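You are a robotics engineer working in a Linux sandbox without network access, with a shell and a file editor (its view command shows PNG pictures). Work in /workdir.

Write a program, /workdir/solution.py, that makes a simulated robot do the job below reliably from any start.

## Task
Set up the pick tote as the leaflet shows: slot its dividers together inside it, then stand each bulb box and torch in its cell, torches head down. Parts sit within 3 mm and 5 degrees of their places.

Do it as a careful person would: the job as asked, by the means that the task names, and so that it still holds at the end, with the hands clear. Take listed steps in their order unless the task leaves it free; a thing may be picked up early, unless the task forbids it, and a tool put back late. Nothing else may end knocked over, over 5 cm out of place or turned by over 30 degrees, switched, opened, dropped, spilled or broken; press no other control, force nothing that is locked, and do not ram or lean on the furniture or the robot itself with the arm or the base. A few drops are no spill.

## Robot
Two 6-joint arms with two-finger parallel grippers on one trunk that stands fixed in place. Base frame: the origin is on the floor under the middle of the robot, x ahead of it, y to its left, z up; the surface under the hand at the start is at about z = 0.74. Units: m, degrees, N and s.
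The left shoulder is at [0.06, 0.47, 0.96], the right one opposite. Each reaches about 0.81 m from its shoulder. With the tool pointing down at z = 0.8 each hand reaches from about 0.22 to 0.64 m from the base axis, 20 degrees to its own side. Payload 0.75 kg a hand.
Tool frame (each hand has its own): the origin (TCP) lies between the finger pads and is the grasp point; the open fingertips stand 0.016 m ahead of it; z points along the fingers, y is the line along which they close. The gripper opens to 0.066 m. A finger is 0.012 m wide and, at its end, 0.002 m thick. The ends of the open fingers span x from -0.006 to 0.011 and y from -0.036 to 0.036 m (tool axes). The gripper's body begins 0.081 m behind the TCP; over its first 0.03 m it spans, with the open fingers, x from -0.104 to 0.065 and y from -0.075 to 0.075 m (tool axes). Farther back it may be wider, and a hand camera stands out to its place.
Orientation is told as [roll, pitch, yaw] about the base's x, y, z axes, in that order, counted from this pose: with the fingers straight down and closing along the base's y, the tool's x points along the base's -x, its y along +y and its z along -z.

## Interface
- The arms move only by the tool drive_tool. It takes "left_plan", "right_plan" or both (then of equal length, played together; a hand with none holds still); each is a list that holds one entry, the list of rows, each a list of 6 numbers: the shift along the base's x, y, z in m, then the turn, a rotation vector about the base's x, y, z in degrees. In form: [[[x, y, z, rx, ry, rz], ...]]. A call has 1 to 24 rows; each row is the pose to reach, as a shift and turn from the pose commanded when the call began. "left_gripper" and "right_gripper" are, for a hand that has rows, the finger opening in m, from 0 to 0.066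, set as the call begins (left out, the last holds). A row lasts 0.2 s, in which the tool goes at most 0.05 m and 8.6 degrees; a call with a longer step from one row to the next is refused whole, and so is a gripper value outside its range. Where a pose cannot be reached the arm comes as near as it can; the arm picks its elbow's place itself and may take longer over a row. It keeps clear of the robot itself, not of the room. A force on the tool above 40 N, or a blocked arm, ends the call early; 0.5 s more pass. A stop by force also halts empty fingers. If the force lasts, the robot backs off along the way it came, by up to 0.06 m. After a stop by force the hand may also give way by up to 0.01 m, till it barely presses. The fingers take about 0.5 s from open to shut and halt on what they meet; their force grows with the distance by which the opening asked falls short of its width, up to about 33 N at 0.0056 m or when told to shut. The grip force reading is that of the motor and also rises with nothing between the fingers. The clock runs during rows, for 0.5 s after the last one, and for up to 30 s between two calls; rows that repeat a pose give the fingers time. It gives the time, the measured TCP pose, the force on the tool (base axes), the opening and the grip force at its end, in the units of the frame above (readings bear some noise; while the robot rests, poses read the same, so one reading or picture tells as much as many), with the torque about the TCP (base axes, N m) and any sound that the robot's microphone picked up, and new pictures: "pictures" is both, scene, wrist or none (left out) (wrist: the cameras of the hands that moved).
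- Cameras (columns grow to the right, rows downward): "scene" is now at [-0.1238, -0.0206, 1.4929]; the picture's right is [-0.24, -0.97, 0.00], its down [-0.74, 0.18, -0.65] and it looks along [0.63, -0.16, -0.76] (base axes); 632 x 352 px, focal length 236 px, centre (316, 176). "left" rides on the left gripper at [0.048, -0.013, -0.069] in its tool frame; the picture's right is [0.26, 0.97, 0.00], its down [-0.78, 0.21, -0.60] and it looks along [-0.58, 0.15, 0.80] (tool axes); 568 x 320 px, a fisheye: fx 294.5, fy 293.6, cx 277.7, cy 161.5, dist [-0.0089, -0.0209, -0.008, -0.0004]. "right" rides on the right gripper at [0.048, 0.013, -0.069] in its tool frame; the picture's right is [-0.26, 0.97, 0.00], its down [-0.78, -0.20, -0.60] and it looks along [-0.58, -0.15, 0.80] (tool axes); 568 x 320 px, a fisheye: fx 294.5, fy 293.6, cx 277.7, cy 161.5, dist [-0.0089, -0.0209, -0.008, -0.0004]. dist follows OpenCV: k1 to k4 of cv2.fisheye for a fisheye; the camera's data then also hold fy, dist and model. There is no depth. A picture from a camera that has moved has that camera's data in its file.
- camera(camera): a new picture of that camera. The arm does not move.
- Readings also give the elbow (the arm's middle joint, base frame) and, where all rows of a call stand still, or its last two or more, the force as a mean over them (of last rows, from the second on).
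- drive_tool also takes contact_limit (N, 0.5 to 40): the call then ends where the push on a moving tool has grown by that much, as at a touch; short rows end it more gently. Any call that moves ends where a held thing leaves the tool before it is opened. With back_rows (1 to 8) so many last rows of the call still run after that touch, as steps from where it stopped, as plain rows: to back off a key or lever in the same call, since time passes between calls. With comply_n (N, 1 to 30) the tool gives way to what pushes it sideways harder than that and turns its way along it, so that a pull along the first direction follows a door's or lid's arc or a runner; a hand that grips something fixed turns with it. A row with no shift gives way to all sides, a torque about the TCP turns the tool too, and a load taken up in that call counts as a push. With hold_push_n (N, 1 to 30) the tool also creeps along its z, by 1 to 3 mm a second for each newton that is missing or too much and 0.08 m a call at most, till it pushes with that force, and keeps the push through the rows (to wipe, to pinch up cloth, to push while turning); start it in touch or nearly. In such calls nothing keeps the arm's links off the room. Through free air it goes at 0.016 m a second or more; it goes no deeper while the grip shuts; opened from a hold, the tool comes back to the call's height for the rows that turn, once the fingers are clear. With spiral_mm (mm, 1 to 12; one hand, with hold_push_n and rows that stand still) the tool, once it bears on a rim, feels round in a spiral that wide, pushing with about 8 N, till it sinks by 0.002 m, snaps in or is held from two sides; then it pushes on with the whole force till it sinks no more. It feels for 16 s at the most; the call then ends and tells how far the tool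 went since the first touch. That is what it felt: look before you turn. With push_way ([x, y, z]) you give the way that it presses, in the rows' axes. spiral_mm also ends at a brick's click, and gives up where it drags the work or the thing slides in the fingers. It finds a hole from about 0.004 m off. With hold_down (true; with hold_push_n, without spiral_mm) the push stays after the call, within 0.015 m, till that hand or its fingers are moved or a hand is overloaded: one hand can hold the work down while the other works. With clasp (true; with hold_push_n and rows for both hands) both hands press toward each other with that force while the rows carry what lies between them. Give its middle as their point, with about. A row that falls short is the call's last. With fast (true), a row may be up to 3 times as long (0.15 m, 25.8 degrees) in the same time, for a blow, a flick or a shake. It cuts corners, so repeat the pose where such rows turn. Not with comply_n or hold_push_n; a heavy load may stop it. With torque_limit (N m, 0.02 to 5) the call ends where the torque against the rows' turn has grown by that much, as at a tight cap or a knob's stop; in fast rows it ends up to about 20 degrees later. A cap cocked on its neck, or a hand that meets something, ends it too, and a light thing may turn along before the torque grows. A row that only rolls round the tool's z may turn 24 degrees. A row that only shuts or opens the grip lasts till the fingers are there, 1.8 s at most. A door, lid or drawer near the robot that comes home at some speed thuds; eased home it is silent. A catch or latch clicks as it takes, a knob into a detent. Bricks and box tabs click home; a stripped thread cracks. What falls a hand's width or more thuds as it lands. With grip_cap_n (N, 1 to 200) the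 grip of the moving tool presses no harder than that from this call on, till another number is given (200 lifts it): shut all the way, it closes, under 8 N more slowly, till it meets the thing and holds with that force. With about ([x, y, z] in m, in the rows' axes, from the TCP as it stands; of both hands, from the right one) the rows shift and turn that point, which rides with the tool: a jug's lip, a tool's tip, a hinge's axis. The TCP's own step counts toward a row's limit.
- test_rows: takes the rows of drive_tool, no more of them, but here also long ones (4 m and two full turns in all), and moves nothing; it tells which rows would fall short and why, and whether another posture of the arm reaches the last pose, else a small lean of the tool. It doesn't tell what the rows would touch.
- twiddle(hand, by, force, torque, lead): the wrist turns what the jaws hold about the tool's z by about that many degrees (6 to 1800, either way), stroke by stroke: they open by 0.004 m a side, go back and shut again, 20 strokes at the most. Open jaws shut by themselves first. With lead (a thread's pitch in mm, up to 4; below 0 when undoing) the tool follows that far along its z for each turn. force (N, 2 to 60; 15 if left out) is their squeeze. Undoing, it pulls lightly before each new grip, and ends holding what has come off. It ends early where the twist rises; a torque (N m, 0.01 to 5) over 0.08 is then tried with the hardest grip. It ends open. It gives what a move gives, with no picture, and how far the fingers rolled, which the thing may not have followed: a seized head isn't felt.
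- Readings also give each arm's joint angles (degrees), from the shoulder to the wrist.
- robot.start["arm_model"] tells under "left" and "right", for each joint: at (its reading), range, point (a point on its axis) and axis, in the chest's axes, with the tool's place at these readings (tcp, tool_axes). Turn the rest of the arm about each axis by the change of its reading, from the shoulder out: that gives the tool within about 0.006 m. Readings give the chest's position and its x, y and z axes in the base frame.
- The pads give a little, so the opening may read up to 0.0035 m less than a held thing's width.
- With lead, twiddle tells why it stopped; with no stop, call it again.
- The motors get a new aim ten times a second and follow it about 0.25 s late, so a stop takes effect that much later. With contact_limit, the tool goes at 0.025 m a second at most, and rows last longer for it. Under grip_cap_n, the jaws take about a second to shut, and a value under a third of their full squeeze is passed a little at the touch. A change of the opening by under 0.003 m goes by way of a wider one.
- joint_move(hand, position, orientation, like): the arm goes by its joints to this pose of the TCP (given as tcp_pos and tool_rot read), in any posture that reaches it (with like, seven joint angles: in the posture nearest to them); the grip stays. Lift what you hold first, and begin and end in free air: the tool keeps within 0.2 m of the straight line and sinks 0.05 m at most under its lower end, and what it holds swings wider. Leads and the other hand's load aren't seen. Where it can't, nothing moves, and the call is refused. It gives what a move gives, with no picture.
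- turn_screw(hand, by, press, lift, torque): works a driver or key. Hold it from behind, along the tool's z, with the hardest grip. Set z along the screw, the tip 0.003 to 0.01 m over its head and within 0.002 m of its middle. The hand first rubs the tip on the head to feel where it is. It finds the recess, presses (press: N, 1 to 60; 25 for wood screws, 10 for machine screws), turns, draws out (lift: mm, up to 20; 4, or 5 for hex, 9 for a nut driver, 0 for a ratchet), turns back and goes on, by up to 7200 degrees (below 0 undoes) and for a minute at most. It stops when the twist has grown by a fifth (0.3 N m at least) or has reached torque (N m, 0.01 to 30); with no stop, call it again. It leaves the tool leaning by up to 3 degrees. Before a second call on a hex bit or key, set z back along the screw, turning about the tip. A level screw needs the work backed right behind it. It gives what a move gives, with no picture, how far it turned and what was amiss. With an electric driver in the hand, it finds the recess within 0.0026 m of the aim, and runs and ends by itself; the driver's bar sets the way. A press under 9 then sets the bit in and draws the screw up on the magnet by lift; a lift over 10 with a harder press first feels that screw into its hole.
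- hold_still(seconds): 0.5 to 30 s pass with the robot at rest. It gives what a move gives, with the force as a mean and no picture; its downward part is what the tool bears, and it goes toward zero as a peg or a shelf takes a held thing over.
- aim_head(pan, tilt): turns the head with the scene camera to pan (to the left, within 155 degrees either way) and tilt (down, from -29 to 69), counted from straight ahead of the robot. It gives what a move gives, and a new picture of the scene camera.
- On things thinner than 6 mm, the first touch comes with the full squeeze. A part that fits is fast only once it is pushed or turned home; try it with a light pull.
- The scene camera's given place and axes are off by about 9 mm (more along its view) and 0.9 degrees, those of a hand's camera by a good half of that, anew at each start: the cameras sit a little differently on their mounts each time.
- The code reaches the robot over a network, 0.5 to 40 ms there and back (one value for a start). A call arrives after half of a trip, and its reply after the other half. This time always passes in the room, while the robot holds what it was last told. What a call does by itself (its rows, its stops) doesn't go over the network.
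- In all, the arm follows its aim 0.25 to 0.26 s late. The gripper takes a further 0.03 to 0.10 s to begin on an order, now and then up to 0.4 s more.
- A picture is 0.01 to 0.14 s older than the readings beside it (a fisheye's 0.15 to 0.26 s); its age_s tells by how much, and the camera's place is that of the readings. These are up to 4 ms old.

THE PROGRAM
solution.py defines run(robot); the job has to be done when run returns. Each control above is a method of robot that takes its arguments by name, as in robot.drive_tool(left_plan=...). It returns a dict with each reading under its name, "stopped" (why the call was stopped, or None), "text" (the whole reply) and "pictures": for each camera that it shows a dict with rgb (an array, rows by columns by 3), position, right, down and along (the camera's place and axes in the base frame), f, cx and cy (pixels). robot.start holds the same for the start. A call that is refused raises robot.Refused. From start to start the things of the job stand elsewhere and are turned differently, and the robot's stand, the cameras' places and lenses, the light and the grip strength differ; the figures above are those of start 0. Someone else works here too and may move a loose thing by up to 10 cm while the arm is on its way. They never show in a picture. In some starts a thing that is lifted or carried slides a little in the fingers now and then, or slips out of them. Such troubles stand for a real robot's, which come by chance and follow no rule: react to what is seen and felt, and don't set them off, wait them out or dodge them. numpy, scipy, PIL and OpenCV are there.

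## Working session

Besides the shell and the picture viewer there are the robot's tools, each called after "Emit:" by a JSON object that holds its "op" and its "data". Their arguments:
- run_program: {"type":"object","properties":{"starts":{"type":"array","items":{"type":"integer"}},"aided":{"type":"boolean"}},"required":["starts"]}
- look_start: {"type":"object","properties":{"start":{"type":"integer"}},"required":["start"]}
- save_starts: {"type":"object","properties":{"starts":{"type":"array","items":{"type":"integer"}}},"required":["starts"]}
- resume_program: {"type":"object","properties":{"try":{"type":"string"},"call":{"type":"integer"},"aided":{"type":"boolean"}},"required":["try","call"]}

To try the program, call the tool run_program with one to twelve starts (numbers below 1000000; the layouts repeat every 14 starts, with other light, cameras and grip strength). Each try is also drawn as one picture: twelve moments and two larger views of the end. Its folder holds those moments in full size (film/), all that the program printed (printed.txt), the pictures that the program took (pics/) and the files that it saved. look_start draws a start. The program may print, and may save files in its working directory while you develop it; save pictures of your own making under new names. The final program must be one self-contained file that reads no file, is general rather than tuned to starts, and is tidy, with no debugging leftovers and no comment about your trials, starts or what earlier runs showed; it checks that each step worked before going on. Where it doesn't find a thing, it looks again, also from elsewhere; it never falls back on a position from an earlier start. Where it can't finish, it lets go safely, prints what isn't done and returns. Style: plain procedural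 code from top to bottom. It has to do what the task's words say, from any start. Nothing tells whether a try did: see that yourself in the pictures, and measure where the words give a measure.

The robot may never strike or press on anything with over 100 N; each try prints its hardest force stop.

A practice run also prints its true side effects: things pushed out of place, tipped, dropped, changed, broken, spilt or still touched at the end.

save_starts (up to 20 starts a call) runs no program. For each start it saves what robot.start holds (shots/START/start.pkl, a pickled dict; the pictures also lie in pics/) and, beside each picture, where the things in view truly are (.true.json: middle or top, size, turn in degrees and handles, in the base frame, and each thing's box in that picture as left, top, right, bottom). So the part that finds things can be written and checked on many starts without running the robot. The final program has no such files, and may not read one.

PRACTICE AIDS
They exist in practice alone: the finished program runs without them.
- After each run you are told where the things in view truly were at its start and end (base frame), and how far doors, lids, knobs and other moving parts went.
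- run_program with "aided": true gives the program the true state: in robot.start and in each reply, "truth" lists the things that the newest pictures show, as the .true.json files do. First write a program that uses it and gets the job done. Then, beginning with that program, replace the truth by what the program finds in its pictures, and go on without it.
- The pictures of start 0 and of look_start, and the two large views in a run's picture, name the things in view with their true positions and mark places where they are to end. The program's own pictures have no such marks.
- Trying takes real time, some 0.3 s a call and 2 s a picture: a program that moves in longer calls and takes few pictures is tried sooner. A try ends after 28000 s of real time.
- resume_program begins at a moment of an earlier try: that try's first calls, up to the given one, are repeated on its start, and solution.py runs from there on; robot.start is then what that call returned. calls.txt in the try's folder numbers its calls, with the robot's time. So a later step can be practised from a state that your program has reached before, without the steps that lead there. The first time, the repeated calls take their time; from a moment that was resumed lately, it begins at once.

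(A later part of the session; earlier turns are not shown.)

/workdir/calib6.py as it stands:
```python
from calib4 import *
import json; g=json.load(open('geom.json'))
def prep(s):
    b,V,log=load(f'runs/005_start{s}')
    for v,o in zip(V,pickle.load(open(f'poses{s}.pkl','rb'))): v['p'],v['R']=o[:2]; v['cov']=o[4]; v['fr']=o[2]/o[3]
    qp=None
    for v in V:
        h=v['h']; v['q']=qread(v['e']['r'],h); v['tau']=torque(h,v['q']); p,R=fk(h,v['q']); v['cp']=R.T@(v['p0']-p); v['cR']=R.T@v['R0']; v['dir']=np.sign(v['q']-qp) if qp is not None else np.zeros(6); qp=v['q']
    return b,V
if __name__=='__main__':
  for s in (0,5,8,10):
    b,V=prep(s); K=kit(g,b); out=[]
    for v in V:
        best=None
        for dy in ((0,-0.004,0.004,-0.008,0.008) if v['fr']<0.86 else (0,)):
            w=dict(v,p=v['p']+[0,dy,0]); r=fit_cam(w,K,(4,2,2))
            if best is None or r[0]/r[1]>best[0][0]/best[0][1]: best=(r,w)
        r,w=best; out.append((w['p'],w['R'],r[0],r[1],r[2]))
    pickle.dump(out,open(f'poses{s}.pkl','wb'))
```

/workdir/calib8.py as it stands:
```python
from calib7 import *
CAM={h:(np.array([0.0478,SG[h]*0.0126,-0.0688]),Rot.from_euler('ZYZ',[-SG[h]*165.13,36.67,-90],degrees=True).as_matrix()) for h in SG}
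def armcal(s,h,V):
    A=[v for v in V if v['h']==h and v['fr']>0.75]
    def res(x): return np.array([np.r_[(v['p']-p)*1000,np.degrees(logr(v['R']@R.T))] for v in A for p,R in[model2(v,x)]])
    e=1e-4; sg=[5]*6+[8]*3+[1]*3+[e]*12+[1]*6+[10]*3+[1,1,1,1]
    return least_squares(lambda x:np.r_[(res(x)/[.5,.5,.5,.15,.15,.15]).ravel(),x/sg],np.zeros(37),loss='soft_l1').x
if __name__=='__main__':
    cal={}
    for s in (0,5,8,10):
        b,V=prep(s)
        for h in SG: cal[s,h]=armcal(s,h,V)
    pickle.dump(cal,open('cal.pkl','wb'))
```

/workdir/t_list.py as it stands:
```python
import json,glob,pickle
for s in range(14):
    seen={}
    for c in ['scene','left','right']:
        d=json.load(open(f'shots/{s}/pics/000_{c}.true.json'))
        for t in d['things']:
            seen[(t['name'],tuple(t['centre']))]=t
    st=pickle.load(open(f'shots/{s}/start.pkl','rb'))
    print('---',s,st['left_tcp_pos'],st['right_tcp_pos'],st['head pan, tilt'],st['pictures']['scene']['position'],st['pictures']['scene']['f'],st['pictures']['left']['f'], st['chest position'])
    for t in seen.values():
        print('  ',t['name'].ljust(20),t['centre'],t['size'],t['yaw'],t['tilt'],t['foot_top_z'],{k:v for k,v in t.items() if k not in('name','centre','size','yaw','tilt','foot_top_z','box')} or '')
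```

```bash
cd /workdir; python3 t_list.py
```

```text
--- 0 [0.3361, 0.1083, 1.0227] [0.3602, -0.2135, 1.0312] [-13.9, 49.6] [-0.1238 -0.0206  1.4929] 236.2 294.5 [0.0, -0.0001, 0.96]
   long divider         [0.343, -0.08, 0.774] [0.223, 0.003, 0.05] -90.0 0 [0.749, 0.799] 
   short divider        [0.383, 0.125, 0.774] [0.11, 0.003, 0.05] -90.0 0 [0.749, 0.799] 
   short divider        [0.458, 0.125, 0.774] [0.11, 0.003, 0.05] -90.0 0 [0.749, 0.799] 
   short divider        [0.533, 0.125, 0.774] [0.11, 0.003, 0.05] -90.0 0 [0.749, 0.799] 
   candle bulb box      [0.379, -0.261, 0.796] [0.042, 0.042, 0.095] 159.0 0 [0.749, 0.844] 
   candle bulb box      [0.32, 0.166, 0.796] [0.042, 0.042, 0.095] -107.0 0 [0.749, 0.844] 
   oven bulb box        [0.385, 0.263, 0.796] [0.042, 0.042, 0.095] -165.0 0 [0.749, 0.844] 
   fridge bulb box      [0.618, -0.317, 0.792] [0.042, 0.042, 0.095] -123.0 19 [0.74, 0.843] 
   red pocket torch     [0.491, -0.394, 0.805] [0.041, 0.041, 0.113] 166.0 0 [0.749, 0.862] 
   green pocket torch   [0.455, -0.326, 0.805] [0.041, 0.041, 0.113] -179.0 0 [0.749, 0.862] 
   green pocket torch   [0.397, -0.579, 0.757] [0.041, 0.041, 0.113] 155.0 95 [0.73, 0.785] 
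   red pocket torch     [0.569, -0.191, 0.805] [0.041, 0.041, 0.113] -176.0 0 [0.749, 0.862] 
   pick tote            [0.466, -0.08, 0.777] [0.249, 0.132, 0.057] -90.0 0 [0.749, 0.806] 
   tote kit board       [0.443, -0.08, 0.751] [0.8, 0.29, 0.023] -90.0 0 [0.74, 0.763] 
--- 1 [0.3194, 0.1521, 1.0371] [0.3112, -0.1677, 1.0497] [2.6, 51.5] [-0.1236  0.0038  1.4901] 211.6 294.5 [0.0, 0.0001, 0.9599]
   long divider         [0.293, -0.08, 0.774] [0.223, 0.003, 0.05] -90.0 0 [0.749, 0.799] 
   short divider        [0.333, 0.125, 0.774] [0.11, 0.003, 0.05] -90.0 0 [0.749, 0.799] 
   short divider        [0.408, 0.125, 0.774] [0.11, 0.003, 0.05] -90.0 0 [0.749, 0.799] 
   short divider        [0.483, 0.125, 0.774] [0.11, 0.003, 0.05] -90.0 0 [0.749, 0.799] 
   candle bulb box      [0.375, -0.336, 0.796] [0.042, 0.042, 0.095] 129.0 0 [0.749, 0.844] 
   candle bulb box      [0.323, 0.26, 0.796] [0.042, 0.042, 0.095] 6.0 0 [0.749, 0.844] 
   oven bulb box        [0.483, 0.302, 0.796] [0.042, 0.042, 0.095] 69.0 0 [0.749, 0.844] 
   fridge bulb box      [0.42, -0.424, 0.796] [0.042, 0.042, 0.095] -48.0 0 [0.749, 0.844] 
   red pocket torch     [0.345, -0.451, 0.805] [0.041, 0.041, 0.113] 39.0 0 [0.749, 0.862] 
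   green pocket torch   [0.497, -0.312, 0.805] [0.041, 0.041, 0.113] -85.0 0 [0.749, 0.862] 
   green pocket torch   [0.608, -0.13, 0.772] [0.041, 0.041, 0.113] -101.0 77 [0.731, 0.813] 
   red pocket torch     [0.523, -0.463, 0.805] [0.041, 0.041, 0.113] -147.0 0 [0.749, 0.862] 
   pick tote            [0.416, -0.08, 0.777] [0.249, 0.132, 0.057] -90.0 0 [0.749, 0.806] 
   tote kit board       [0.393, -0.08, 0.751] [0.8, 0.29, 0.023] -90.0 0 [0.74, 0.763] 
   shipping label       [0.493, 0.465, 0.815] [0.076, 0.114, 0.0] -90.0 0 [0.814, 0.816] 
--- 2 [0.3644, 0.2049, 1.0127] [0.3353, -0.1085, 0.9739] [7.7, 52.2] [-0.1251  0.0111  1.489 ] 281.2 294.5 [0.0, 0.0001, 0.96]
   long divider         [0.343, 0.02, 0.774] [0.223, 0.003, 0.05] -90.0 0 [0.749, 0.799] 
   short divider        [0.383, 0.225, 0.774] [0.11, 0.003, 0.05] -90.0 0 [0.749, 0.799] 
   short divider        [0.458, 0.225, 0.774] [0.11, 0.003, 0.05] -90.0 0 [0.749, 0.799] 
   short divider        [0.533, 0.225, 0.774] [0.11, 0.003, 0.05] -90.0 0 [0.749, 0.799] 
   candle bulb box      [0.464, -0.467, 0.761] [0.042, 0.042, 0.095] 98.0 90 [0.74, 0.782] 
   candle bulb box      [0.466, 0.491, 0.761] [0.042, 0.042, 0.095] -50.0 90 [0.74, 0.782] 
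   oven bulb box        [0.324, 0.314, 0.796] [0.042, 0.042, 0.095] 2.0 0 [0.749, 0.844] 
   fridge bulb box      [0.453, -0.284, 0.796] [0.042, 0.042, 0.095] 155.0 0 [0.749, 0.844] 
   red pocket torch     [0.303, -0.279, 0.805] [0.041, 0.041, 0.113] 180.0 0 [0.749, 0.862] 
   green pocket torch   [0.383, -0.292, 0.805] [0.041, 0.041, 0.113] -21.0 0 [0.749, 0.862] 
   green pocket torch   [0.617, -0.265, 0.796] [0.041, 0.041, 0.113] 102.0 0 [0.74, 0.853] 
   red pocket torch     [0.626, -0.123, 0.796] [0.041, 0.041, 0.113] 93.0 0 [0.74, 0.853] 
   pick tote            [0.465, 0.02, 0.777] [0.249, 0.132, 0.057] -90.0 0 [0.749, 0.806] 
   tote kit board       [0.443, 0.02, 0.751] [0.8, 0.29, 0.023] -90.0 0 [0.74, 0.763] 
   shipping label       [0.543, 0.565, 0.815] [0.076, 0.114, 0.0] -90.0 0 [0.814, 0.816] 
--- 3 [0.359, 0.2133, 1.0038] [0.3386, -0.0949, 0.9739] [1.6, 43.1] [-0.1149  0.0026  1.5031] 210.2 294.5 [0.0002, -0.0001, 0.96]
   long divider         [0.343, -0.03, 0.774] [0.223, 0.003, 0.05] -90.0 0 [0.749, 0.799] 
   short divider        [0.383, 0.175, 0.774] [0.11, 0.003, 0.05] -90.0 0 [0.749, 0.799] 
   short divider        [0.458, 0.175, 0.774] [0.11, 0.003, 0.05] -90.0 0 [0.749, 0.799] 
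   short divider        [0.533, 0.175, 0.774] [0.11, 0.003, 0.05] -90.0 0 [0.749, 0.799] 
   candle bulb box      [0.49, -0.247, 0.796] [0.042, 0.042, 0.095] -95.0 0 [0.749, 0.844] 
   candle bulb box      [0.63, 0.101, 0.787] [0.042, 0.042, 0.095] 147.0 0 [0.74, 0.835] 
   oven bulb box        [0.507, 0.331, 0.796] [0.042, 0.042, 0.095] 50.0 0 [0.749, 0.844] 
   fridge bulb box      [0.635, -0.13, 0.767] [0.042, 0.042, 0.095] 85.0 83 [0.74, 0.793] 
   red pocket torch     [0.38, -0.304, 0.805] [0.041, 0.041, 0.113] -121.0 0 [0.749, 0.862] 
   green pocket torch   [0.697, -0.33, 0.757] [0.041, 0.041, 0.113] 83.0 95 [0.725, 0.789] 
   green pocket torch   [0.404, -0.396, 0.805] [0.041, 0.041, 0.113] -59.0 0 [0.749, 0.862] 
   red pocket torch     [0.476, -0.524, 0.757] [0.041, 0.041, 0.113] -178.0 95 [0.73, 0.785] 
   pick tote            [0.465, -0.03, 0.777] [0.249, 0.132, 0.057] -90.0 0 [0.749, 0.806] 
   tote kit board       [0.443, -0.03, 0.751] [0.8, 0.29, 0.023] -90.0 0 [0.74, 0.763] 
   shipping label       [0.543, 0.515, 0.815] [0.076, 0.114, 0.0] -90.0 0 [0.814, 0.816] 
   label feeder         [0.569, 0.515, 0.777] [0.12, 0.118, 0.075] -90.0 0 [0.74, 0.815] 
--- 4 [0.3989, 0.2618, 1.043] [0.3422, -0.0837, 1.0127] [-11.7, 48.2] [-0.1217 -0.0177  1.4951] 263.7 294.5 [-0.0, 0.0, 0.96]
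   long divider         [0.343, -0.03, 0.774] [0.223, 0.003, 0.05] -90.0 0 [0.749, 0.799] 
   short divider        [0.383, 0.175, 0.774] [0.11, 0.003, 0.05] -90.0 0 [0.749, 0.799] 
   short divider        [0.458, 0.175, 0.774] [0.11, 0.003, 0.05] -90.0 0 [0.749, 0.799] 
   short divider        [0.533, 0.175, 0.774] [0.11, 0.003, 0.05] -90.0 0 [0.749, 0.799] 
   candle bulb box      [0.538, -0.381, 0.796] [0.042, 0.042, 0.095] -173.0 0 [0.749, 0.844] 
   candle bulb box      [0.396, 0.291, 0.796] [0.042, 0.042, 0.095] -23.0 0 [0.749, 0.844] 
   oven bulb box        [0.635, 0.069, 0.761] [0.042, 0.042, 0.095] 136.0 90 [0.74, 0.782] 
   fridge bulb box      [0.556, -0.311, 0.796] [0.042, 0.042, 0.095] 76.0 0 [0.749, 0.844] 
   red pocket torch     [0.634, -0.156, 0.796] [0.041, 0.041, 0.113] 178.0 0 [0.74, 0.853] 
   green pocket torch   [0.58, -0.035, 0.805] [0.041, 0.041, 0.113] 75.0 0 [0.749, 0.862] 
   green pocket torch   [0.434, -0.49, 0.796] [0.041, 0.041, 0.113] -85.0 0 [0.74, 0.853] 
   red pocket torch     [0.469, -0.355, 0.805] [0.041, 0.041, 0.113] 16.0 0 [0.749, 0.862] 
   pick tote            [0.465, -0.03, 0.777] [0.249, 0.132, 0.057] -90.0 0 [0.749, 0.806] 
   tote kit board       [0.443, -0.03, 0.751] [0.8, 0.29, 0.023] -90.0 0 [0.74, 0.763] 
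   shipping label       [0.543, 0.515, 0.815] [0.076, 0.114, 0.0] -90.0 0 [0.814, 0.816] 
   label feeder         [0.569, 0.515, 0.777] [0.12, 0.118, 0.075] -90.0 0 [0.74, 0.815] 
--- 5 [0.3421, 0.0859, 0.9736] [0.3183, -0.1523, 1.0599] [-13.6, 44.1] [-0.1184 -0.0214  1.5014] 251.8 294.5 [0.0001, -0.0, 0.9599]
   long divider         [0.293, -0.13, 0.774] [0.223, 0.003, 0.05] -90.0 0 [0.749, 0.799] 
   short divider        [0.333, 0.075, 0.774] [0.11, 0.003, 0.05] -90.0 0 [0.749, 0.799] 
   short divider        [0.408, 0.075, 0.774] [0.11, 0.003, 0.05] -90.0 0 [0.749, 0.799] 
   short divider        [0.483, 0.075, 0.774] [0.11, 0.003, 0.05] -90.0 0 [0.749, 0.799] 
   candle bulb box      [0.456, -0.308, 0.796] [0.042, 0.042, 0.095] -179.0 0 [0.749, 0.844] 
   candle bulb box      [0.432, 0.195, 0.796] [0.042, 0.042, 0.095] 35.0 0 [0.749, 0.844] 
   oven bulb box        [0.587, 0.198, 0.787] [0.042, 0.042, 0.095] 105.0 0 [0.74, 0.835] 
   fridge bulb box      [0.358, -0.602, 0.761] [0.042, 0.042, 0.095] -116.0 90 [0.74, 0.782] 
   red pocket torch     [0.298, -0.382, 0.805] [0.041, 0.041, 0.113] -48.0 0 [0.749, 0.862] 
   green pocket torch   [0.536, -0.188, 0.805] [0.041, 0.041, 0.113] 81.0 0 [0.749, 0.862] 
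   green pocket torch   [0.4, -0.473, 0.805] [0.041, 0.041, 0.113] -171.0 0 [0.749, 0.862] 
   red pocket torch     [0.282, -0.634, 0.758] [0.041, 0.041, 0.113] -179.0 95 [0.724, 0.791] 
   pick tote            [0.415, -0.13, 0.777] [0.249, 0.132, 0.057] -90.0 0 [0.749, 0.806] 
   tote kit board       [0.393, -0.13, 0.751] [0.8, 0.29, 0.023] -90.0 0 [0.74, 0.763] 
   shipping label       [0.493, 0.415, 0.815] [0.076, 0.114, 0.0] -90.0 0 [0.814, 0.816] 
   label feeder         [0.519, 0.415, 0.777] [0.12, 0.118, 0.075] -90.0 0 [0.74, 0.815] 
--- 6 [0.3365, 0.1101, 1.0426] [0.3405, -0.2427, 1.059] [-16.3, 48.0] [-0.1231 -0.0246  1.4954] 228.6 294.5 [-0.0001, 0.0001, 0.96]
   long divider         [0.343, -0.18, 0.774] [0.223, 0.003, 0.05] -90.0 0 [0.749, 0.799] 
   short divider        [0.383, 0.025, 0.774] [0.11, 0.003, 0.05] -90.0 0 [0.749, 0.799] 
   short divider        [0.458, 0.025, 0.774] [0.11, 0.003, 0.05] -90.0 0 [0.749, 0.799] 
   short divider        [0.533, 0.025, 0.774] [0.11, 0.003, 0.05] -90.0 0 [0.749, 0.799] 
   candle bulb box      [0.311, -0.358, 0.796] [0.042, 0.042, 0.095] 59.0 0 [0.749, 0.844] 
   candle bulb box      [0.648, 0.054, 0.761] [0.042, 0.042, 0.095] 117.0 90 [0.74, 0.782] 
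   oven bulb box        [0.39, 0.176, 0.796] [0.042, 0.042, 0.095] -67.0 0 [0.749, 0.844] 
   fridge bulb box      [0.43, -0.63, 0.787] [0.042, 0.042, 0.095] -27.0 0 [0.74, 0.835] 
   red pocket torch     [0.51, -0.555, 0.805] [0.041, 0.041, 0.113] -112.0 0 [0.749, 0.862] 
   green pocket torch   [0.575, -0.262, 0.805] [0.041, 0.041, 0.113] -11.0 0 [0.749, 0.862] 
   green pocket torch   [0.531, -0.465, 0.805] [0.041, 0.041, 0.113] 136.0 0 [0.749, 0.862] 
   red pocket torch     [0.693, -0.522, 0.757] [0.041, 0.041, 0.113] 80.0 95 [0.725, 0.789] 
   pick tote            [0.466, -0.18, 0.777] [0.249, 0.132, 0.057] -90.0 0 [0.749, 0.806] 
   tote kit board       [0.443, -0.18, 0.751] [0.8, 0.29, 0.023] -90.0 0 [0.74, 0.763] 
   shipping label       [0.543, 0.365, 0.815] [0.076, 0.114, 0.0] -90.0 0 [0.814, 0.816] 
   label feeder         [0.569, 0.365, 0.777] [0.12, 0.118, 0.075] -90.0 0 [0.74, 0.815] 
--- 7 [0.3229, 0.1447, 1.0225] [0.3332, -0.1146, 1.0496] [-5.1, 40.0] [-0.1125 -0.0085  1.5082] 212.5 294.5 [0.0, 0.0001, 0.9601]
   long divider         [0.293, -0.13, 0.774] [0.223, 0.003, 0.05] -90.0 0 [0.749, 0.799] 
   short divider        [0.333, 0.075, 0.774] [0.11, 0.003, 0.05] -90.0 0 [0.749, 0.799] 
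   short divider        [0.408, 0.075, 0.774] [0.11, 0.003, 0.05] -90.0 0 [0.749, 0.799] 
   short divider        [0.483, 0.075, 0.774] [0.11, 0.003, 0.05] -90.0 0 [0.749, 0.799] 
   candle bulb box      [0.59, -0.178, 0.761] [0.042, 0.042, 0.095] -97.0 90 [0.74, 0.782] 
   candle bulb box      [0.303, 0.24, 0.796] [0.042, 0.042, 0.095] -101.0 0 [0.749, 0.844] 
   oven bulb box        [0.395, 0.356, 0.761] [0.042, 0.042, 0.095] -16.0 90 [0.74, 0.782] 
   fridge bulb box      [0.293, -0.427, 0.796] [0.042, 0.042, 0.095] -23.0 0 [0.749, 0.844] 
   red pocket torch     [0.509, -0.624, 0.757] [0.041, 0.041, 0.113] -5.0 95 [0.725, 0.789] 
   green pocket torch   [0.604, -0.127, 0.772] [0.041, 0.041, 0.113] -77.0 77 [0.731, 0.813] 
   green pocket torch   [0.326, -0.343, 0.805] [0.041, 0.041, 0.113] 69.0 0 [0.749, 0.862] 
   red pocket torch     [0.589, -0.468, 0.796] [0.041, 0.041, 0.113] -37.0 0 [0.74, 0.853] 
   pick tote            [0.416, -0.13, 0.777] [0.249, 0.132, 0.057] -90.0 0 [0.749, 0.806] 
   tote kit board       [0.393, -0.13, 0.751] [0.8, 0.29, 0.023] -90.0 0 [0.74, 0.763] 
   shipping label       [0.493, 0.415, 0.815] [0.076, 0.114, 0.0] -90.0 0 [0.814, 0.816] 
   label feeder         [0.519, 0.415, 0.777] [0.12, 0.118, 0.075] -90.0 0 [0.74, 0.815] 
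--- 8 [0.3571, 0.2171, 1.0097] [0.3408, -0.0876, 1.0038] [-0.1, 52.1] [-1.2410e-01 -2.0000e-04  1.4892e+00] 240.5 294.5 [0.0, 0.0001, 0.96]
   long divider         [0.343, -0.03, 0.774] [0.223, 0.003, 0.05] -90.0 0 [0.749, 0.799] 
   short divider        [0.383, 0.175, 0.774] [0.11, 0.003, 0.05] -90.0 0 [0.749, 0.799] 
   short divider        [0.458, 0.175, 0.774] [0.11, 0.003, 0.05] -90.0 0 [0.749, 0.799] 
   short divider        [0.533, 0.175, 0.774] [0.11, 0.003, 0.05] -90.0 0 [0.749, 0.799] 
   candle bulb box      [0.337, -0.36, 0.796] [0.042, 0.042, 0.095] -5.0 0 [0.749, 0.844] 
   candle bulb box      [0.618, 0.333, 0.792] [0.042, 0.042, 0.095] 32.0 19 [0.74, 0.844] 
   oven bulb box        [0.522, 0.339, 0.796] [0.042, 0.042, 0.095] -167.0 0 [0.749, 0.844] 
   fridge bulb box      [0.432, -0.197, 0.796] [0.042, 0.042, 0.095] 17.0 0 [0.749, 0.844] 
   red pocket torch     [0.579, -0.11, 0.805] [0.041, 0.041, 0.113] -56.0 0 [0.749, 0.862] 
   green pocket torch   [0.617, -0.206, 0.796] [0.041, 0.041, 0.113] -36.0 0 [0.74, 0.853] 
   green pocket torch   [0.528, -0.215, 0.805] [0.041, 0.041, 0.113] 14.0 0 [0.749, 0.862] 
   red pocket torch     [0.689, -0.395, 0.757] [0.041, 0.041, 0.113] 96.0 95 [0.724, 0.791] 
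   pick tote            [0.465, -0.03, 0.777] [0.249, 0.132, 0.057] -90.0 0 [0.749, 0.806] 
   tote kit board       [0.443, -0.03, 0.751] [0.8, 0.29, 0.023] -90.0 0 [0.74, 0.763] 
   shipping label       [0.543, 0.515, 0.815] [0.076, 0.114, 0.0] -90.0 0 [0.814, 0.816] 
   label feeder         [0.569, 0.515, 0.777] [0.12, 0.118, 0.075] -90.0 0 [0.74, 0.815] 
--- 9 [0.3279, 0.1331, 1.0468] [0.2937, -0.1976, 1.0979] [-15.9, 55.4] [-0.1311 -0.0216  1.4846] 232.4 294.5 [0.0, 0.0001, 0.9599]
   long divider         [0.293, -0.13, 0.774] [0.223, 0.003, 0.05] -90.0 0 [0.749, 0.799] 
   short divider        [0.333, 0.075, 0.774] [0.11, 0.003, 0.05] -90.0 0 [0.749, 0.799] 
   short divider        [0.408, 0.075, 0.774] [0.11, 0.003, 0.05] -90.0 0 [0.749, 0.799] 
   short divider        [0.483, 0.075, 0.774] [0.11, 0.003, 0.05] -90.0 0 [0.749, 0.799] 
   candle bulb box      [0.6, -0.556, 0.761] [0.042, 0.042, 0.095] 145.0 90 [0.74, 0.782] 
   candle bulb box      [0.29, 0.142, 0.796] [0.042, 0.042, 0.095] -74.0 0 [0.749, 0.844] 
   oven bulb box        [0.384, 0.187, 0.796] [0.042, 0.042, 0.095] 178.0 0 [0.749, 0.844] 
   fridge bulb box      [0.626, -0.444, 0.761] [0.042, 0.042, 0.095] -15.0 90 [0.74, 0.782] 
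   red pocket torch     [0.401, -0.357, 0.805] [0.041, 0.041, 0.113] 91.0 0 [0.749, 0.862] 
   green pocket torch   [0.566, -0.193, 0.796] [0.041, 0.041, 0.113] 39.0 0 [0.74, 0.853] 
   green pocket torch   [0.277, -0.474, 0.805] [0.041, 0.041, 0.113] -130.0 0 [0.749, 0.862] 
   red pocket torch     [0.576, -0.352, 0.796] [0.041, 0.041, 0.113] -66.0 0 [0.74, 0.853] 
   pick tote            [0.415, -0.13, 0.777] [0.249, 0.132, 0.057] -90.0 0 [0.749, 0.806] 
   tote kit board       [0.393, -0.13, 0.751] [0.8, 0.29, 0.023] -90.0 0 [0.74, 0.763] 
   shipping label       [0.493, 0.415, 0.815] [0.076, 0.114, 0.0] -90.0 0 [0.814, 0.816] 
   label feeder         [0.519, 0.415, 0.777] [0.12, 0.118, 0.075] -90.0 0 [0.74, 0.815] 
--- 10 [0.3574, 0.2832, 1.0164] [0.3495, -0.0332, 0.9723] [16.0, 48.5] [-0.1235  0.0239  1.4946] 263.6 294.5 [0.0, -0.0001, 0.9601]
   long divider         [0.343, 0.02, 0.774] [0.223, 0.003, 0.05] -90.0 0 [0.749, 0.799] 
   short divider        [0.383, 0.225, 0.774] [0.11, 0.003, 0.05] -90.0 0 [0.749, 0.799] 
   short divider        [0.458, 0.225, 0.774] [0.11, 0.003, 0.05] -90.0 0 [0.749, 0.799] 
   short divider        [0.533, 0.225, 0.774] [0.11, 0.003, 0.05] -90.0 0 [0.749, 0.799] 
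   candle bulb box      [0.575, 0.096, 0.796] [0.042, 0.042, 0.095] 60.0 0 [0.749, 0.844] 
   candle bulb box      [0.308, 0.182, 0.796] [0.042, 0.042, 0.095] -4.0 0 [0.749, 0.844] 
   oven bulb box        [0.324, 0.31, 0.796] [0.042, 0.042, 0.095] 150.0 0 [0.749, 0.844] 
   fridge bulb box      [0.422, -0.149, 0.796] [0.042, 0.042, 0.095] 177.0 0 [0.749, 0.844] 
   red pocket torch     [0.353, -0.239, 0.805] [0.041, 0.041, 0.113] -30.0 0 [0.749, 0.862] 
   green pocket torch   [0.626, -0.079, 0.796] [0.041, 0.041, 0.113] -88.0 0 [0.74, 0.853] 
   green pocket torch   [0.69, -0.347, 0.757] [0.041, 0.041, 0.113] 85.0 95 [0.725, 0.789] 
   red pocket torch     [0.497, -0.169, 0.805] [0.041, 0.041, 0.113] 8.0 0 [0.749, 0.862] 
   pick tote            [0.465, 0.02, 0.777] [0.249, 0.132, 0.057] -90.0 0 [0.749, 0.806] 
   tote kit board       [0.443, 0.02, 0.751] [0.8, 0.29, 0.023] -90.0 0 [0.74, 0.763] 
   shipping label       [0.543, 0.565, 0.815] [0.076, 0.114, 0.0] -90.0 0 [0.814, 0.816] 
   label feeder         [0.569, 0.565, 0.777] [0.12, 0.118, 0.075] -90.0 0 [0.74, 0.815] 
--- 11 [0.3362, 0.109, 0.9738] [0.346, -0.2337, 1.0278] [-1.1, 43.7] [-0.1154 -0.0018  1.5021] 210.7 294.5 [0.0001, 0.0001, 0.9599]
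   long divider         [0.293, -0.03, 0.774] [0.223, 0.003, 0.05] -90.0 0 [0.749, 0.799] 
   short divider        [0.333, 0.175, 0.774] [0.11, 0.003, 0.05] -90.0 0 [0.749, 0.799] 
   short divider        [0.408, 0.175, 0.774] [0.11, 0.003, 0.05] -90.0 0 [0.749, 0.799] 
   short divider        [0.483, 0.175, 0.774] [0.11, 0.003, 0.05] -90.0 0 [0.749, 0.799] 
   candle bulb box      [0.423, -0.388, 0.796] [0.042, 0.042, 0.095] -94.0 0 [0.749, 0.844] 
   candle bulb box      [0.531, 0.133, 0.796] [0.042, 0.042, 0.095] -50.0 0 [0.749, 0.844] 
   oven bulb box        [0.586, 0.049, 0.784] [0.042, 0.042, 0.095] -1.0 57 [0.74, 0.827] 
   fridge bulb box      [0.593, -0.085, 0.79] [0.042, 0.042, 0.095] -68.0 41 [0.74, 0.839] 
   red pocket torch     [0.413, -0.247, 0.805] [0.041, 0.041, 0.113] 165.0 0 [0.749, 0.862] 
   green pocket torch   [0.489, -0.407, 0.805] [0.041, 0.041, 0.113] 160.0 0 [0.749, 0.862] 
   green pocket torch   [0.58, -0.211, 0.796] [0.041, 0.041, 0.113] 20.0 0 [0.74, 0.853] 
   red pocket torch     [0.298, -0.406, 0.805] [0.041, 0.041, 0.113] -66.0 0 [0.749, 0.862] 
   pick tote            [0.416, -0.03, 0.777] [0.249, 0.132, 0.057] -90.0 0 [0.749, 0.806] 
   tote kit board       [0.393, -0.03, 0.751] [0.8, 0.29, 0.023] -90.0 0 [0.74, 0.763] 
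   tote leaflet         [0.708, 0.102, 0.873] [0.42, 0.193, 0.265] -92.0 0 [0.74, 1.005] 
--- 12 [0.4399, 0.3639, 1.0179] [0.2848, -0.0427, 1.0584] [1.8, 48.4] [-0.1201  0.0027  1.4947] 279.6 294.5 [-0.0001, -0.0, 0.9601]
   long divider         [0.393, 0.07, 0.774] [0.223, 0.003, 0.05] -90.0 0 [0.749, 0.799] 
   short divider        [0.433, 0.275, 0.774] [0.11, 0.003, 0.05] -90.0 0 [0.749, 0.799] 
   short divider        [0.508, 0.275, 0.774] [0.11, 0.003, 0.05] -90.0 0 [0.749, 0.799] 
   short divider        [0.583, 0.275, 0.774] [0.11, 0.003, 0.05] -90.0 0 [0.749, 0.799] 
   candle bulb box      [0.633, -0.087, 0.796] [0.042, 0.042, 0.095] 99.0 0 [0.749, 0.844] 
   candle bulb box      [0.583, 0.372, 0.796] [0.042, 0.042, 0.095] -1.0 0 [0.749, 0.844] 
   oven bulb box        [0.67, 0.17, 0.787] [0.042, 0.042, 0.095] 3.0 0 [0.74, 0.835] 
   fridge bulb box      [0.674, 0.032, 0.791] [0.042, 0.042, 0.095] -59.0 13 [0.74, 0.842] 
   red pocket torch     [0.5, -0.236, 0.805] [0.041, 0.041, 0.113] 108.0 0 [0.749, 0.862] 
   green pocket torch   [0.371, -0.101, 0.805] [0.041, 0.041, 0.113] 103.0 0 [0.749, 0.862] 
   green pocket torch   [0.619, -0.196, 0.805] [0.041, 0.041, 0.113] -101.0 0 [0.749, 0.862] 
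   red pocket torch     [0.431, -0.437, 0.757] [0.041, 0.041, 0.113] 171.0 95 [0.725, 0.789] 
   shipping label       [0.593, 0.615, 0.815] [0.076, 0.114, 0.0] -90.0 0 [0.814, 0.816] 
   pick tote            [0.515, 0.07, 0.777] [0.249, 0.132, 0.057] -90.0 0 [0.749, 0.806] 
   label feeder         [0.619, 0.615, 0.777] [0.12, 0.118, 0.075] -90.0 0 [0.74, 0.815] 
   tote kit board       [0.493, 0.07, 0.751] [0.8, 0.29, 0.023] -90.0 0 [0.74, 0.763] 
--- 13 [0.3702, 0.1956, 1.035] [0.3931, -0.1374, 0.9735] [-17.9, 43.1] [-0.1193 -0.0282  1.5031] 244.4 294.5 [-0.0001, 0.0002, 0.9599]
   long divider         [0.343, -0.08, 0.774] [0.223, 0.003, 0.05] -90.0 0 [0.749, 0.799] 
   short divider        [0.383, 0.125, 0.774] [0.11, 0.003, 0.05] -90.0 0 [0.749, 0.799] 
   short divider        [0.458, 0.125, 0.774] [0.11, 0.003, 0.05] -90.0 0 [0.749, 0.799] 
   short divider        [0.533, 0.125, 0.774] [0.11, 0.003, 0.05] -90.0 0 [0.749, 0.799] 
   candle bulb box      [0.394, -0.364, 0.796] [0.042, 0.042, 0.095] -170.0 0 [0.749, 0.844] 
   candle bulb box      [0.317, 0.175, 0.796] [0.042, 0.042, 0.095] -45.0 0 [0.749, 0.844] 
   oven bulb box        [0.661, 0.159, 0.761] [0.042, 0.042, 0.095] 59.0 90 [0.74, 0.782] 
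   fridge bulb box      [0.352, -0.458, 0.796] [0.042, 0.042, 0.095] -59.0 0 [0.749, 0.844] 
   red pocket torch     [0.576, -0.082, 0.805] [0.041, 0.041, 0.113] -94.0 0 [0.749, 0.862] 
   green pocket torch   [0.628, -0.208, 0.796] [0.041, 0.041, 0.113] 8.0 0 [0.74, 0.853] 
   green pocket torch   [0.31, -0.392, 0.805] [0.041, 0.041, 0.113] -84.0 0 [0.749, 0.862] 
   red pocket torch     [0.612, -0.356, 0.796] [0.041, 0.041, 0.113] 96.0 0 [0.74, 0.853] 
   pick tote            [0.465, -0.08, 0.777] [0.249, 0.132, 0.057] -90.0 0 [0.749, 0.806] 
   tote kit board       [0.443, -0.08, 0.751] [0.8, 0.29, 0.023] -90.0 0 [0.74, 0.763] 
   shipping label       [0.543, 0.465, 0.815] [0.076, 0.114, 0.0] -90.0 0 [0.814, 0.816] 
   tote leaflet         [0.781, -0.147, 0.873] [0.42, 0.193, 0.265] -90.0 0 [0.74, 1.005] 
```

View /workdir/start0/pics/000_scene.png

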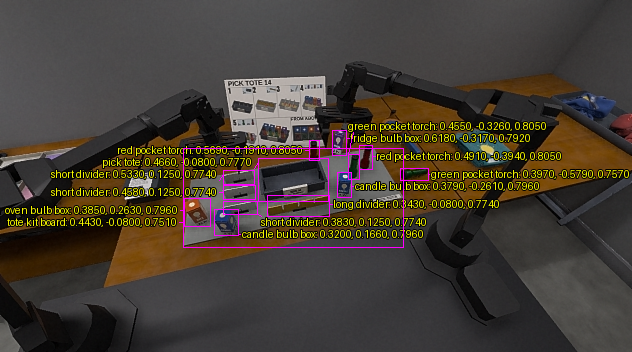

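```bash
cd /workdir; cat calib7.py; echo ------; cat calib9.py; echo -----; cat calib10.py; cat mont.py; ls runs runs/006_start0 runs/006_start0/pics | head -120
```

```text
from calib6 import *
def model2(v,x):
    h=v['h']; q=v['q']+x[:6]+x[12:18]*v['tau']+x[18:24]*np.tanh(v['tau']/0.05)+x[24:30]*v['dir']
    R=rotv(np.radians([x[33],x[34],0]))@Rz(q[0])@Ry(q[1]); p=shoulder(h)+x[30:33]/1000+R@[0.05955,0,0.3+x[35]/1000]
    R=R@Ry(q[2]); p=p+R@[0,0,L2+x[36]/1000]
    R=R@Rz(q[3])@Ry(q[4])@Rz(q[5]); p=p+R@[0,0,L3]
    return p+R@(v['cp']+x[6:9]/1000),R@rotv(np.radians(x[9:12]))@v['cR']
if __name__=='__main__':
 for s in (0,5,8,10):
    b,V=prep(s)
    for h in('right','left'):
        A=[v for v in V if v['h']==h]
        cp=np.mean([v['cp'] for v in A],0); cR=Rot.from_matrix([v['cR'] for v in A]).mean().as_matrix()
        if s==0: print(np.std([v['cp'] for v in A],0)*1000,cp*1000,Rot.from_matrix(cR).as_euler('ZYZ',degrees=True))
        def res(x): return np.array([np.r_[(v['p']-p)*1000,np.degrees(logr(v['R']@R.T))] for v in A for p,R in[model2(v,x)]])
        e=1e-4
        for name,sg in [('off+base',[5]*6+[8]*3+[1]*3+[e]*18+[10]*3+[e]*4),('+dir',[5]*6+[8]*3+[1]*3+[e]*12+[1]*6+[10]*3+[e]*4),('+dir+link',[5]*6+[8]*3+[1]*3+[e]*12+[1]*6+[10]*3+[1,1,5,5]),('all',[5]*6+[8]*3+[1]*3+[.3]*6+[1]*12+[10]*3+[1,1,5,5])]:
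            x=least_squares(lambda x:np.r_[(res(x)/[.5,.5,.5,.15,.15,.15]).ravel(),x/sg],np.zeros(37),loss='soft_l1').x
            print(s,h,name.ljust(10),res(x).std(0))
            if name=='+dir+link': print('    off',x[:6],'cam',x[6:12],'dir',x[24:30],'base',x[30:])
            if name=='all': print('    flex',x[12:18],'play',x[18:24])
------
from calib8 import *
cal=pickle.load(open('cal.pkl','rb'))
# finger: tip x half, tip thickness, tip z, inner -x at z=-.03, inner +x, outer x at z=-.015, outer t
F0=np.array([0.008,0.002,0.016,0.006,0.003,0.0147,0.015,0.0,0.002])
def segs(F,w,o):
    a,tt,zt,xb,xa,xc,tb,dw,a2=F; out=[]
    for s in(-1,1):
        y=s*(w/2+dw); P=lambda x,t,z:np.array([x,y+s*t,z])
        inner=s*(o[1]-s*w/2)<-0.014; outer=s*(o[1]-s*w/2)>0.003
        if w>0.015:
            if inner: out+=[(P(-a2,0,zt),P(-xb,xa,-0.03),P(0,0.006,0)),(P(-a2,0,zt),P(a,0,zt),P(0,0,0))]
        out.append((P(a,tt,zt),P(xc,tb,-0.015),P(0.006,0,0)))
    return out
D=[]
for s in (0,8):
    log=pickle.load(open(f'runs/006_start{s}/log.pkl','rb'))
    for e in log:
        if e['tag']=='fing': D.append(((s,e['h']),make_view(e['r']['pictures'][e['h']]),e['r'][e['h']+'_grip_width']))
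for s in (0,5,8,10):
    b,V,log=load(f'runs/005_start{s}')
    for v in V[::6]: D.append(((s,v['h']),v,0.066))
print([d[2] for d in D[:12]])
keys=list(cal); fr=np.linspace(0.08,0.92,14)
def pts(x,key,v,w,o=None):
    m=x[9+6*keys.index(key):][:6]; cp,cR=CAM[key[1]]; v['p']=cp+cal[key][6:9]/1000+m[:3]; v['R']=rotv(m[3:])@rotv(np.radians(cal[key][9:12]))@cR
    S=np.array(segs(x[:9],w,cp+cal[key][6:9]/1000)); X=S[:,:1]+fr[None,:,None]*(S[:,1:2]-S[:,:1])
    uv=project(v,X); t=project(v,X+1e-3*(S[:,1:2]-S[:,:1]))-uv; t/=np.linalg.norm(t,axis=-1,keepdims=True); n=t[...,::-1]*[-1,1]
    n*=np.sign(((uv-project(v,S[:,2:]))*n).sum(-1).mean(1))[:,None,None]
    return uv.reshape(-1,2),t.reshape(-1,2),n.reshape(-1,2)
x=np.r_[F0,np.zeros(48)]; x0=x.copy(); sg=np.r_[0.003,0.002,0.003,0.01,0.01,0.01,0.01,0.001,0.002,np.tile([0.0004,0.0004,0.0006,0.002,0.002,0.01],8)]
for reach in(16,12,8,5,3,3,2,2):
    M=[]
    for key,v,w in D:
        uv,t,n=pts(x,key,v,w); e=dict(uv=uv,t=t,n=n,d=np.full((len(uv),3),0.577),mag=np.full(len(uv),1.0)); off,wt=match(v,e,reach); M.append((uv+n*off[:,None],n,wt))
    f=lambda x:np.concatenate([((pts(x,key,v,w)[0]-m[0])*m[1]).sum(1)*m[2] for (key,v,w),m in zip(D,M)]+[(x-x0)/sg*2])
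    r0=f(x); J=np.stack([(f(x+np.eye(57)[i]*1e-6)-r0)/1e-6 for i in range(57)],1); dx=np.zeros(57)
    for k in range(8):
        r=r0+J@dx; w_=1/(1+(r/(reach/4))**2); w_[-57:]=1; dx=-np.linalg.solve((J.T*w_)@J,(J.T*w_)@r0)
    x=x+dx; print(reach,np.median(np.abs(r[r0!=0])),np.mean(r0!=0),x[:9]*1000,flush=True)
print(x[9:].reshape(-1,6)*[1000,1000,1000,57,57,57])
ims=[]
for key,v,w in [D[i] for i in(0,3,5,12,19,21)]:
    im=cv2.resize((255*(v['rgb']/255)**0.6).astype(np.uint8)[...,::-1],None,fx=1.5,fy=1.5)
    for u in pts(x,key,v,w)[0]: cv2.circle(im,tuple(((u+.5)*1.5).astype(int)),1,(0,255,0),-1)
    ims.append(im[60:420,100:750])
cv2.imwrite('view/a.png',np.vstack([np.hstack(ims[:3]),np.hstack(ims[3:])]))
-----
from calib8 import *
cal=pickle.load(open('cal.pkl','rb'))
def tool(s,h,r):
    v=dict(h=h,q=qread(r,h),tau=np.zeros(6),dir=np.zeros(6),cp=np.zeros(3),cR=np.eye(3)); x=cal[s,h].copy(); x[6:12]=0
    return model2(v,x)
def cview(s,h,r):
    v=make_view(r['pictures'][h]); p,R=tool(s,h,r); x=cal[s,h]
    v['p']=p+R@(CAM[h][0]+x[6:9]/1000); v['R']=R@rotv(np.radians(x[9:12]))@CAM[h][1]; return v
if __name__=='__main__':
    xs=np.arange(-0.04,0.05,0.001); ts=np.arange(0,0.05,0.001); zs=np.arange(0.015,-0.076,-0.005)
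    G=np.stack(np.meshgrid(xs,ts,zs,indexing='ij'),-1); out=np.zeros(G.shape[:3]); seen=np.zeros(G.shape[:3]); ims=[]
    for s in (0,8):
        log=pickle.load(open(f'runs/006_start{s}/log.pkl','rb'))
        for e in log:
            h=e.get('h'); r=e['r']
            if e['tag']=='fing':
                v=make_view(r['pictures'][h]); x=cal[s,h]; v['p']=CAM[h][0]+x[6:9]/1000; v['R']=rotv(np.radians(x[9:12]))@CAM[h][1]; w=r[h+'_grip_width']
                bg=((v['rgb'].max(2)>125)|(np.ptp(v['rgb'],axis=2)>45)).astype(np.uint8); bg=cv2.erode(bg,np.ones((3,3)))
                for sd in(-1,1):
                    X=G.copy(); X[...,1]=sd*(w/2+G[...,1]); uv=project(v,X); ins=(uv[...,0]>0)&(uv[...,0]<567)&(uv[...,1]>0)&(uv[...,1]<319)
                    out+=sample(bg,uv)*ins; seen+=ins
            if e['tag']=='grip':
                v=cview(s,'right',r); p,R=tool(s,'left',r); im=cv2.resize((255*(v['rgb']/255)**0.6).astype(np.uint8)[...,::-1],None,fx=3,fy=3,interpolation=cv2.INTER_CUBIC)
                for bx in [(-.03,.03,-.076,.076,-.1,-.078),(-.035,.03,-.025,.025,-.13,-.095),(-.106,-.055,-.024,.024,-.135,-.085),(.037,.065,-.028,0,-.088,-.06),(-.03,.03,-.03,.03,-.225,-.13),(-.025,.025,.033,.066,-.078,-.028),(-.025,.025,-.033,-.066,-.078,-.028)]:
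                    C=np.array(bx[::2])+CORN*(np.array(bx[1::2])-bx[::2]); u=(project(v,C@R.T+p)*3+1).astype(int)
                    for i,j in EDG: cv2.line(im,tuple(u[i]),tuple(u[j]),(0,255,0),1)
                ims.append(im[:620,520:1150])
    occ=(out<1)&(seen>3)
    for k,z in enumerate(zs):
        i,j=np.nonzero(occ[...,k])
        if len(i): print(round(z,3),'x',xs[i].min().round(3),xs[i].max().round(3),'t',ts[j].max().round(3),' t at x=.01',ts[j[i==50]].max().round(3) if (i==50).any() else None)
    cv2.imwrite('view/a.png',np.hstack(ims[:3]))
import sys,cv2,numpy as np,os
def mont(files,out,cols=2,scale=1.6,rot=False,gamma=1.0):
    ims=[]
    for f in files:
        im=cv2.imread(f)
        if rot: im=im[::-1,::-1]
        if gamma!=1: im=(255*(im/255.)**gamma).astype(np.uint8)
        im=cv2.resize(im,None,fx=scale,fy=scale,interpolation=cv2.INTER_CUBIC)
        cv2.putText(im,os.path.basename(f)[:-4],(5,18),0,0.6,(0,255,255),1)
        ims.append(im)
    h=max(i.shape[0] for i in ims);w=max(i.shape[1] for i in ims)
    ims=[cv2.copyMakeBorder(i,0,h-i.shape[0],0,w-i.shape[1],0) for i in ims]
    while len(ims)%cols: ims.append(np.zeros_like(ims[0]))
    cv2.imwrite(out,np.vstack([np.hstack(ims[i:i+cols]) for i in range(0,len(ims),cols)]))
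if __name__=='__main__':
    import argparse,glob
    a=argparse.ArgumentParser();a.add_argument('d');a.add_argument('n',nargs='+');a.add_argument('-o',default='view/a.png');a.add_argument('-c',type=int,default=2);a.add_argument('-s',type=float,default=1.5);a.add_argument('-r',action='store_true');a.add_argument('-g',type=float,default=1.0)
    a=a.parse_args()
    fs=[]
    for n in a.n: fs+=sorted(glob.glob(f'{a.d}/{n}*.png'))
    mont(fs,a.o,a.c,a.s,a.r,a.g)
runs:
002_start1
003_start0
004_start0
004_start2
005_start0
005_start10
005_start5
005_start8
006_start0
006_start8

runs/006_start0:
calls.txt
film
film.png
log.pkl
pics
printed.txt
solution.py

runs/006_start0/pics:
000_left.json
000_left.png
000_right.json
000_right.png
000_scene.json
000_scene.png
005_right.json
005_right.png
006_right.json
006_right.png
007_right.json
007_right.png
008_right.json
008_right.png
010_right.json
010_right.png
011_right.json
011_right.png
016_left.json
016_left.png
017_left.json
017_left.png
019_left.json
019_left.png
020_left.json
020_left.png
021_left.json
021_left.png
022_left.json
022_left.png
028_right.json
028_right.png
031_right.json
031_right.png
033_right.json
033_right.png
036_right.json
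036_right.png
037_right.json
037_right.png
039_right.json
039_right.png
040_right.json
040_right.png
042_right.json
042_right.png
043_right.json
043_right.png
```

```bash
cd /workdir; python3 mont.py runs/006_start0/pics 036 037 039 040 042 043 -r -g 0.75 -s 1.5 -o view/a.png; python3 mont.py runs/006_start8/pics 036 037 039 040 042 043 -r -g 0.75 -s 1.5 -o view/b.png; cat shots/0/pics/000_scene.true.json | head -c 2500; cat calib8.py; cat calib6.py | head -30
```

```text
{"time_s": 0.0, "things": [{"name": "long divider", "centre": [0.343, -0.08, 0.774], "size": [0.223, 0.003, 0.05], "yaw": -90.0, "tilt": 0, "foot_top_z": [0.749, 0.799], "box": [267, 195, 329, 216]}, {"name": "short divider", "centre": [0.383, 0.125, 0.774], "size": [0.11, 0.003, 0.05], "yaw": -90.0, "tilt": 0, "foot_top_z": [0.749, 0.799], "box": [223, 201, 257, 214]}, {"name": "short divider", "centre": [0.458, 0.125, 0.774], "size": [0.11, 0.003, 0.05], "yaw": -90.0, "tilt": 0, "foot_top_z": [0.749, 0.799], "box": [223, 185, 255, 199]}, {"name": "short divider", "centre": [0.533, 0.125, 0.774], "size": [0.11, 0.003, 0.05], "yaw": -90.0, "tilt": 0, "foot_top_z": [0.749, 0.799], "box": [223, 170, 254, 184]}, {"name": "candle bulb box", "centre": [0.379, -0.261, 0.796], "size": [0.042, 0.042, 0.095], "yaw": 159.0, "tilt": 0, "foot_top_z": [0.749, 0.844], "box": [337, 172, 351, 197]}, {"name": "candle bulb box", "centre": [0.32, 0.166, 0.796], "size": [0.042, 0.042, 0.095], "yaw": -107.0, "tilt": 0, "foot_top_z": [0.749, 0.844], "box": [214, 209, 238, 235]}, {"name": "oven bulb box", "centre": [0.385, 0.263, 0.796], "size": [0.042, 0.042, 0.095], "yaw": -165.0, "tilt": 0, "foot_top_z": [0.749, 0.844], "box": [184, 198, 210, 226]}, {"name": "fridge bulb box", "centre": [0.618, -0.317, 0.792], "size": [0.042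, 0.042, 0.095], "yaw": -123.0, "tilt": 19, "foot_top_z": [0.74, 0.843], "box": [332, 130, 346, 155]}, {"name": "red pocket torch", "centre": [0.491, -0.394, 0.805], "size": [0.041, 0.041, 0.113], "yaw": 166.0, "tilt": 0, "foot_top_z": [0.749, 0.862], "box": [359, 145, 372, 169]}, {"name": "green pocket torch", "centre": [0.455, -0.326, 0.805], "size": [0.041, 0.041, 0.113], "yaw": -179.0, "tilt": 0, "foot_top_z": [0.749, 0.862], "box": [348, 154, 359, 179]}, {"name": "green pocket torch", "centre": [0.397, -0.579, 0.757], "size": [0.041, 0.041, 0.113], "yaw": 155.0, "tilt": 95, "foot_top_z": [0.73, 0.785], "box": [400, 168, 428, 180]}, {"name": "red pocket torch", "centre": [0.569, -0.191, 0.805], "size": [0.041, 0.041, 0.113], "yaw": -176.0, "tilt": 0, "foot_top_z": [0.749, 0.862], "box": [309, 140, 319, 160]}, {"name": "pick tote", "centre": [0.466, -0.08, 0.777], "size": [0.249, 0.132, 0.057], "yaw": -90.0, "tilt": 0, "foot_top_z": [0.749, 0.806], "box": [258, 158, 328, 201]}, {"name": "tote kit board", "centre": [0.443, -0.08, 0.751], "size": [0.8, 0.29, 0.023], "yaw": -90.0, "tilt": 0, "foot_top_z": [0.74, 0.763], "box": [183, 148, 403, 247]}]}from calib7 import *
CAM={h:(np.array([0.0478,SG[h]*0.0126,-0.0688]),Rot.from_euler('ZYZ',[-SG[h]*165.13,36.67,-90],degrees=True).as_matrix()) for h in SG}
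def armcal(s,h,V):
    A=[v for v in V if v['h']==h and v['fr']>0.75]
    def res(x): return np.array([np.r_[(v['p']-p)*1000,np.degrees(logr(v['R']@R.T))] for v in A for p,R in[model2(v,x)]])
    e=1e-4; sg=[5]*6+[8]*3+[1]*3+[e]*12+[1]*6+[10]*3+[1,1,1,1]
    return least_squares(lambda x:np.r_[(res(x)/[.5,.5,.5,.15,.15,.15]).ravel(),x/sg],np.zeros(37),loss='soft_l1').x
if __name__=='__main__':
    cal={}
    for s in (0,5,8,10):
        b,V=prep(s)
        for h in SG: cal[s,h]=armcal(s,h,V)
    pickle.dump(cal,open('cal.pkl','wb'))
from calib4 import *
import json; g=json.load(open('geom.json'))
def prep(s):
    b,V,log=load(f'runs/005_start{s}')
    for v,o in zip(V,pickle.load(open(f'poses{s}.pkl','rb'))): v['p'],v['R']=o[:2]; v['cov']=o[4]; v['fr']=o[2]/o[3]
    qp=None
    for v in V:
        h=v['h']; v['q']=qread(v['e']['r'],h); v['tau']=torque(h,v['q']); p,R=fk(h,v['q']); v['cp']=R.T@(v['p0']-p); v['cR']=R.T@v['R0']; v['dir']=np.sign(v['q']-qp) if qp is not None else np.zeros(6); qp=v['q']
    return b,V
if __name__=='__main__':
  for s in (0,5,8,10):
    b,V=prep(s); K=kit(g,b); out=[]
    for v in V:
        best=None
        for dy in ((0,-0.004,0.004,-0.008,0.008) if v['fr']<0.86 else (0,)):
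            w=dict(v,p=v['p']+[0,dy,0]); r=fit_cam(w,K,(4,2,2))
            if best is None or r[0]/r[1]>best[0][0]/best[0][1]: best=(r,w)
        r,w=best; out.append((w['p'],w['R'],r[0],r[1],r[2]))
    pickle.dump(out,open(f'poses{s}.pkl','wb'))
```

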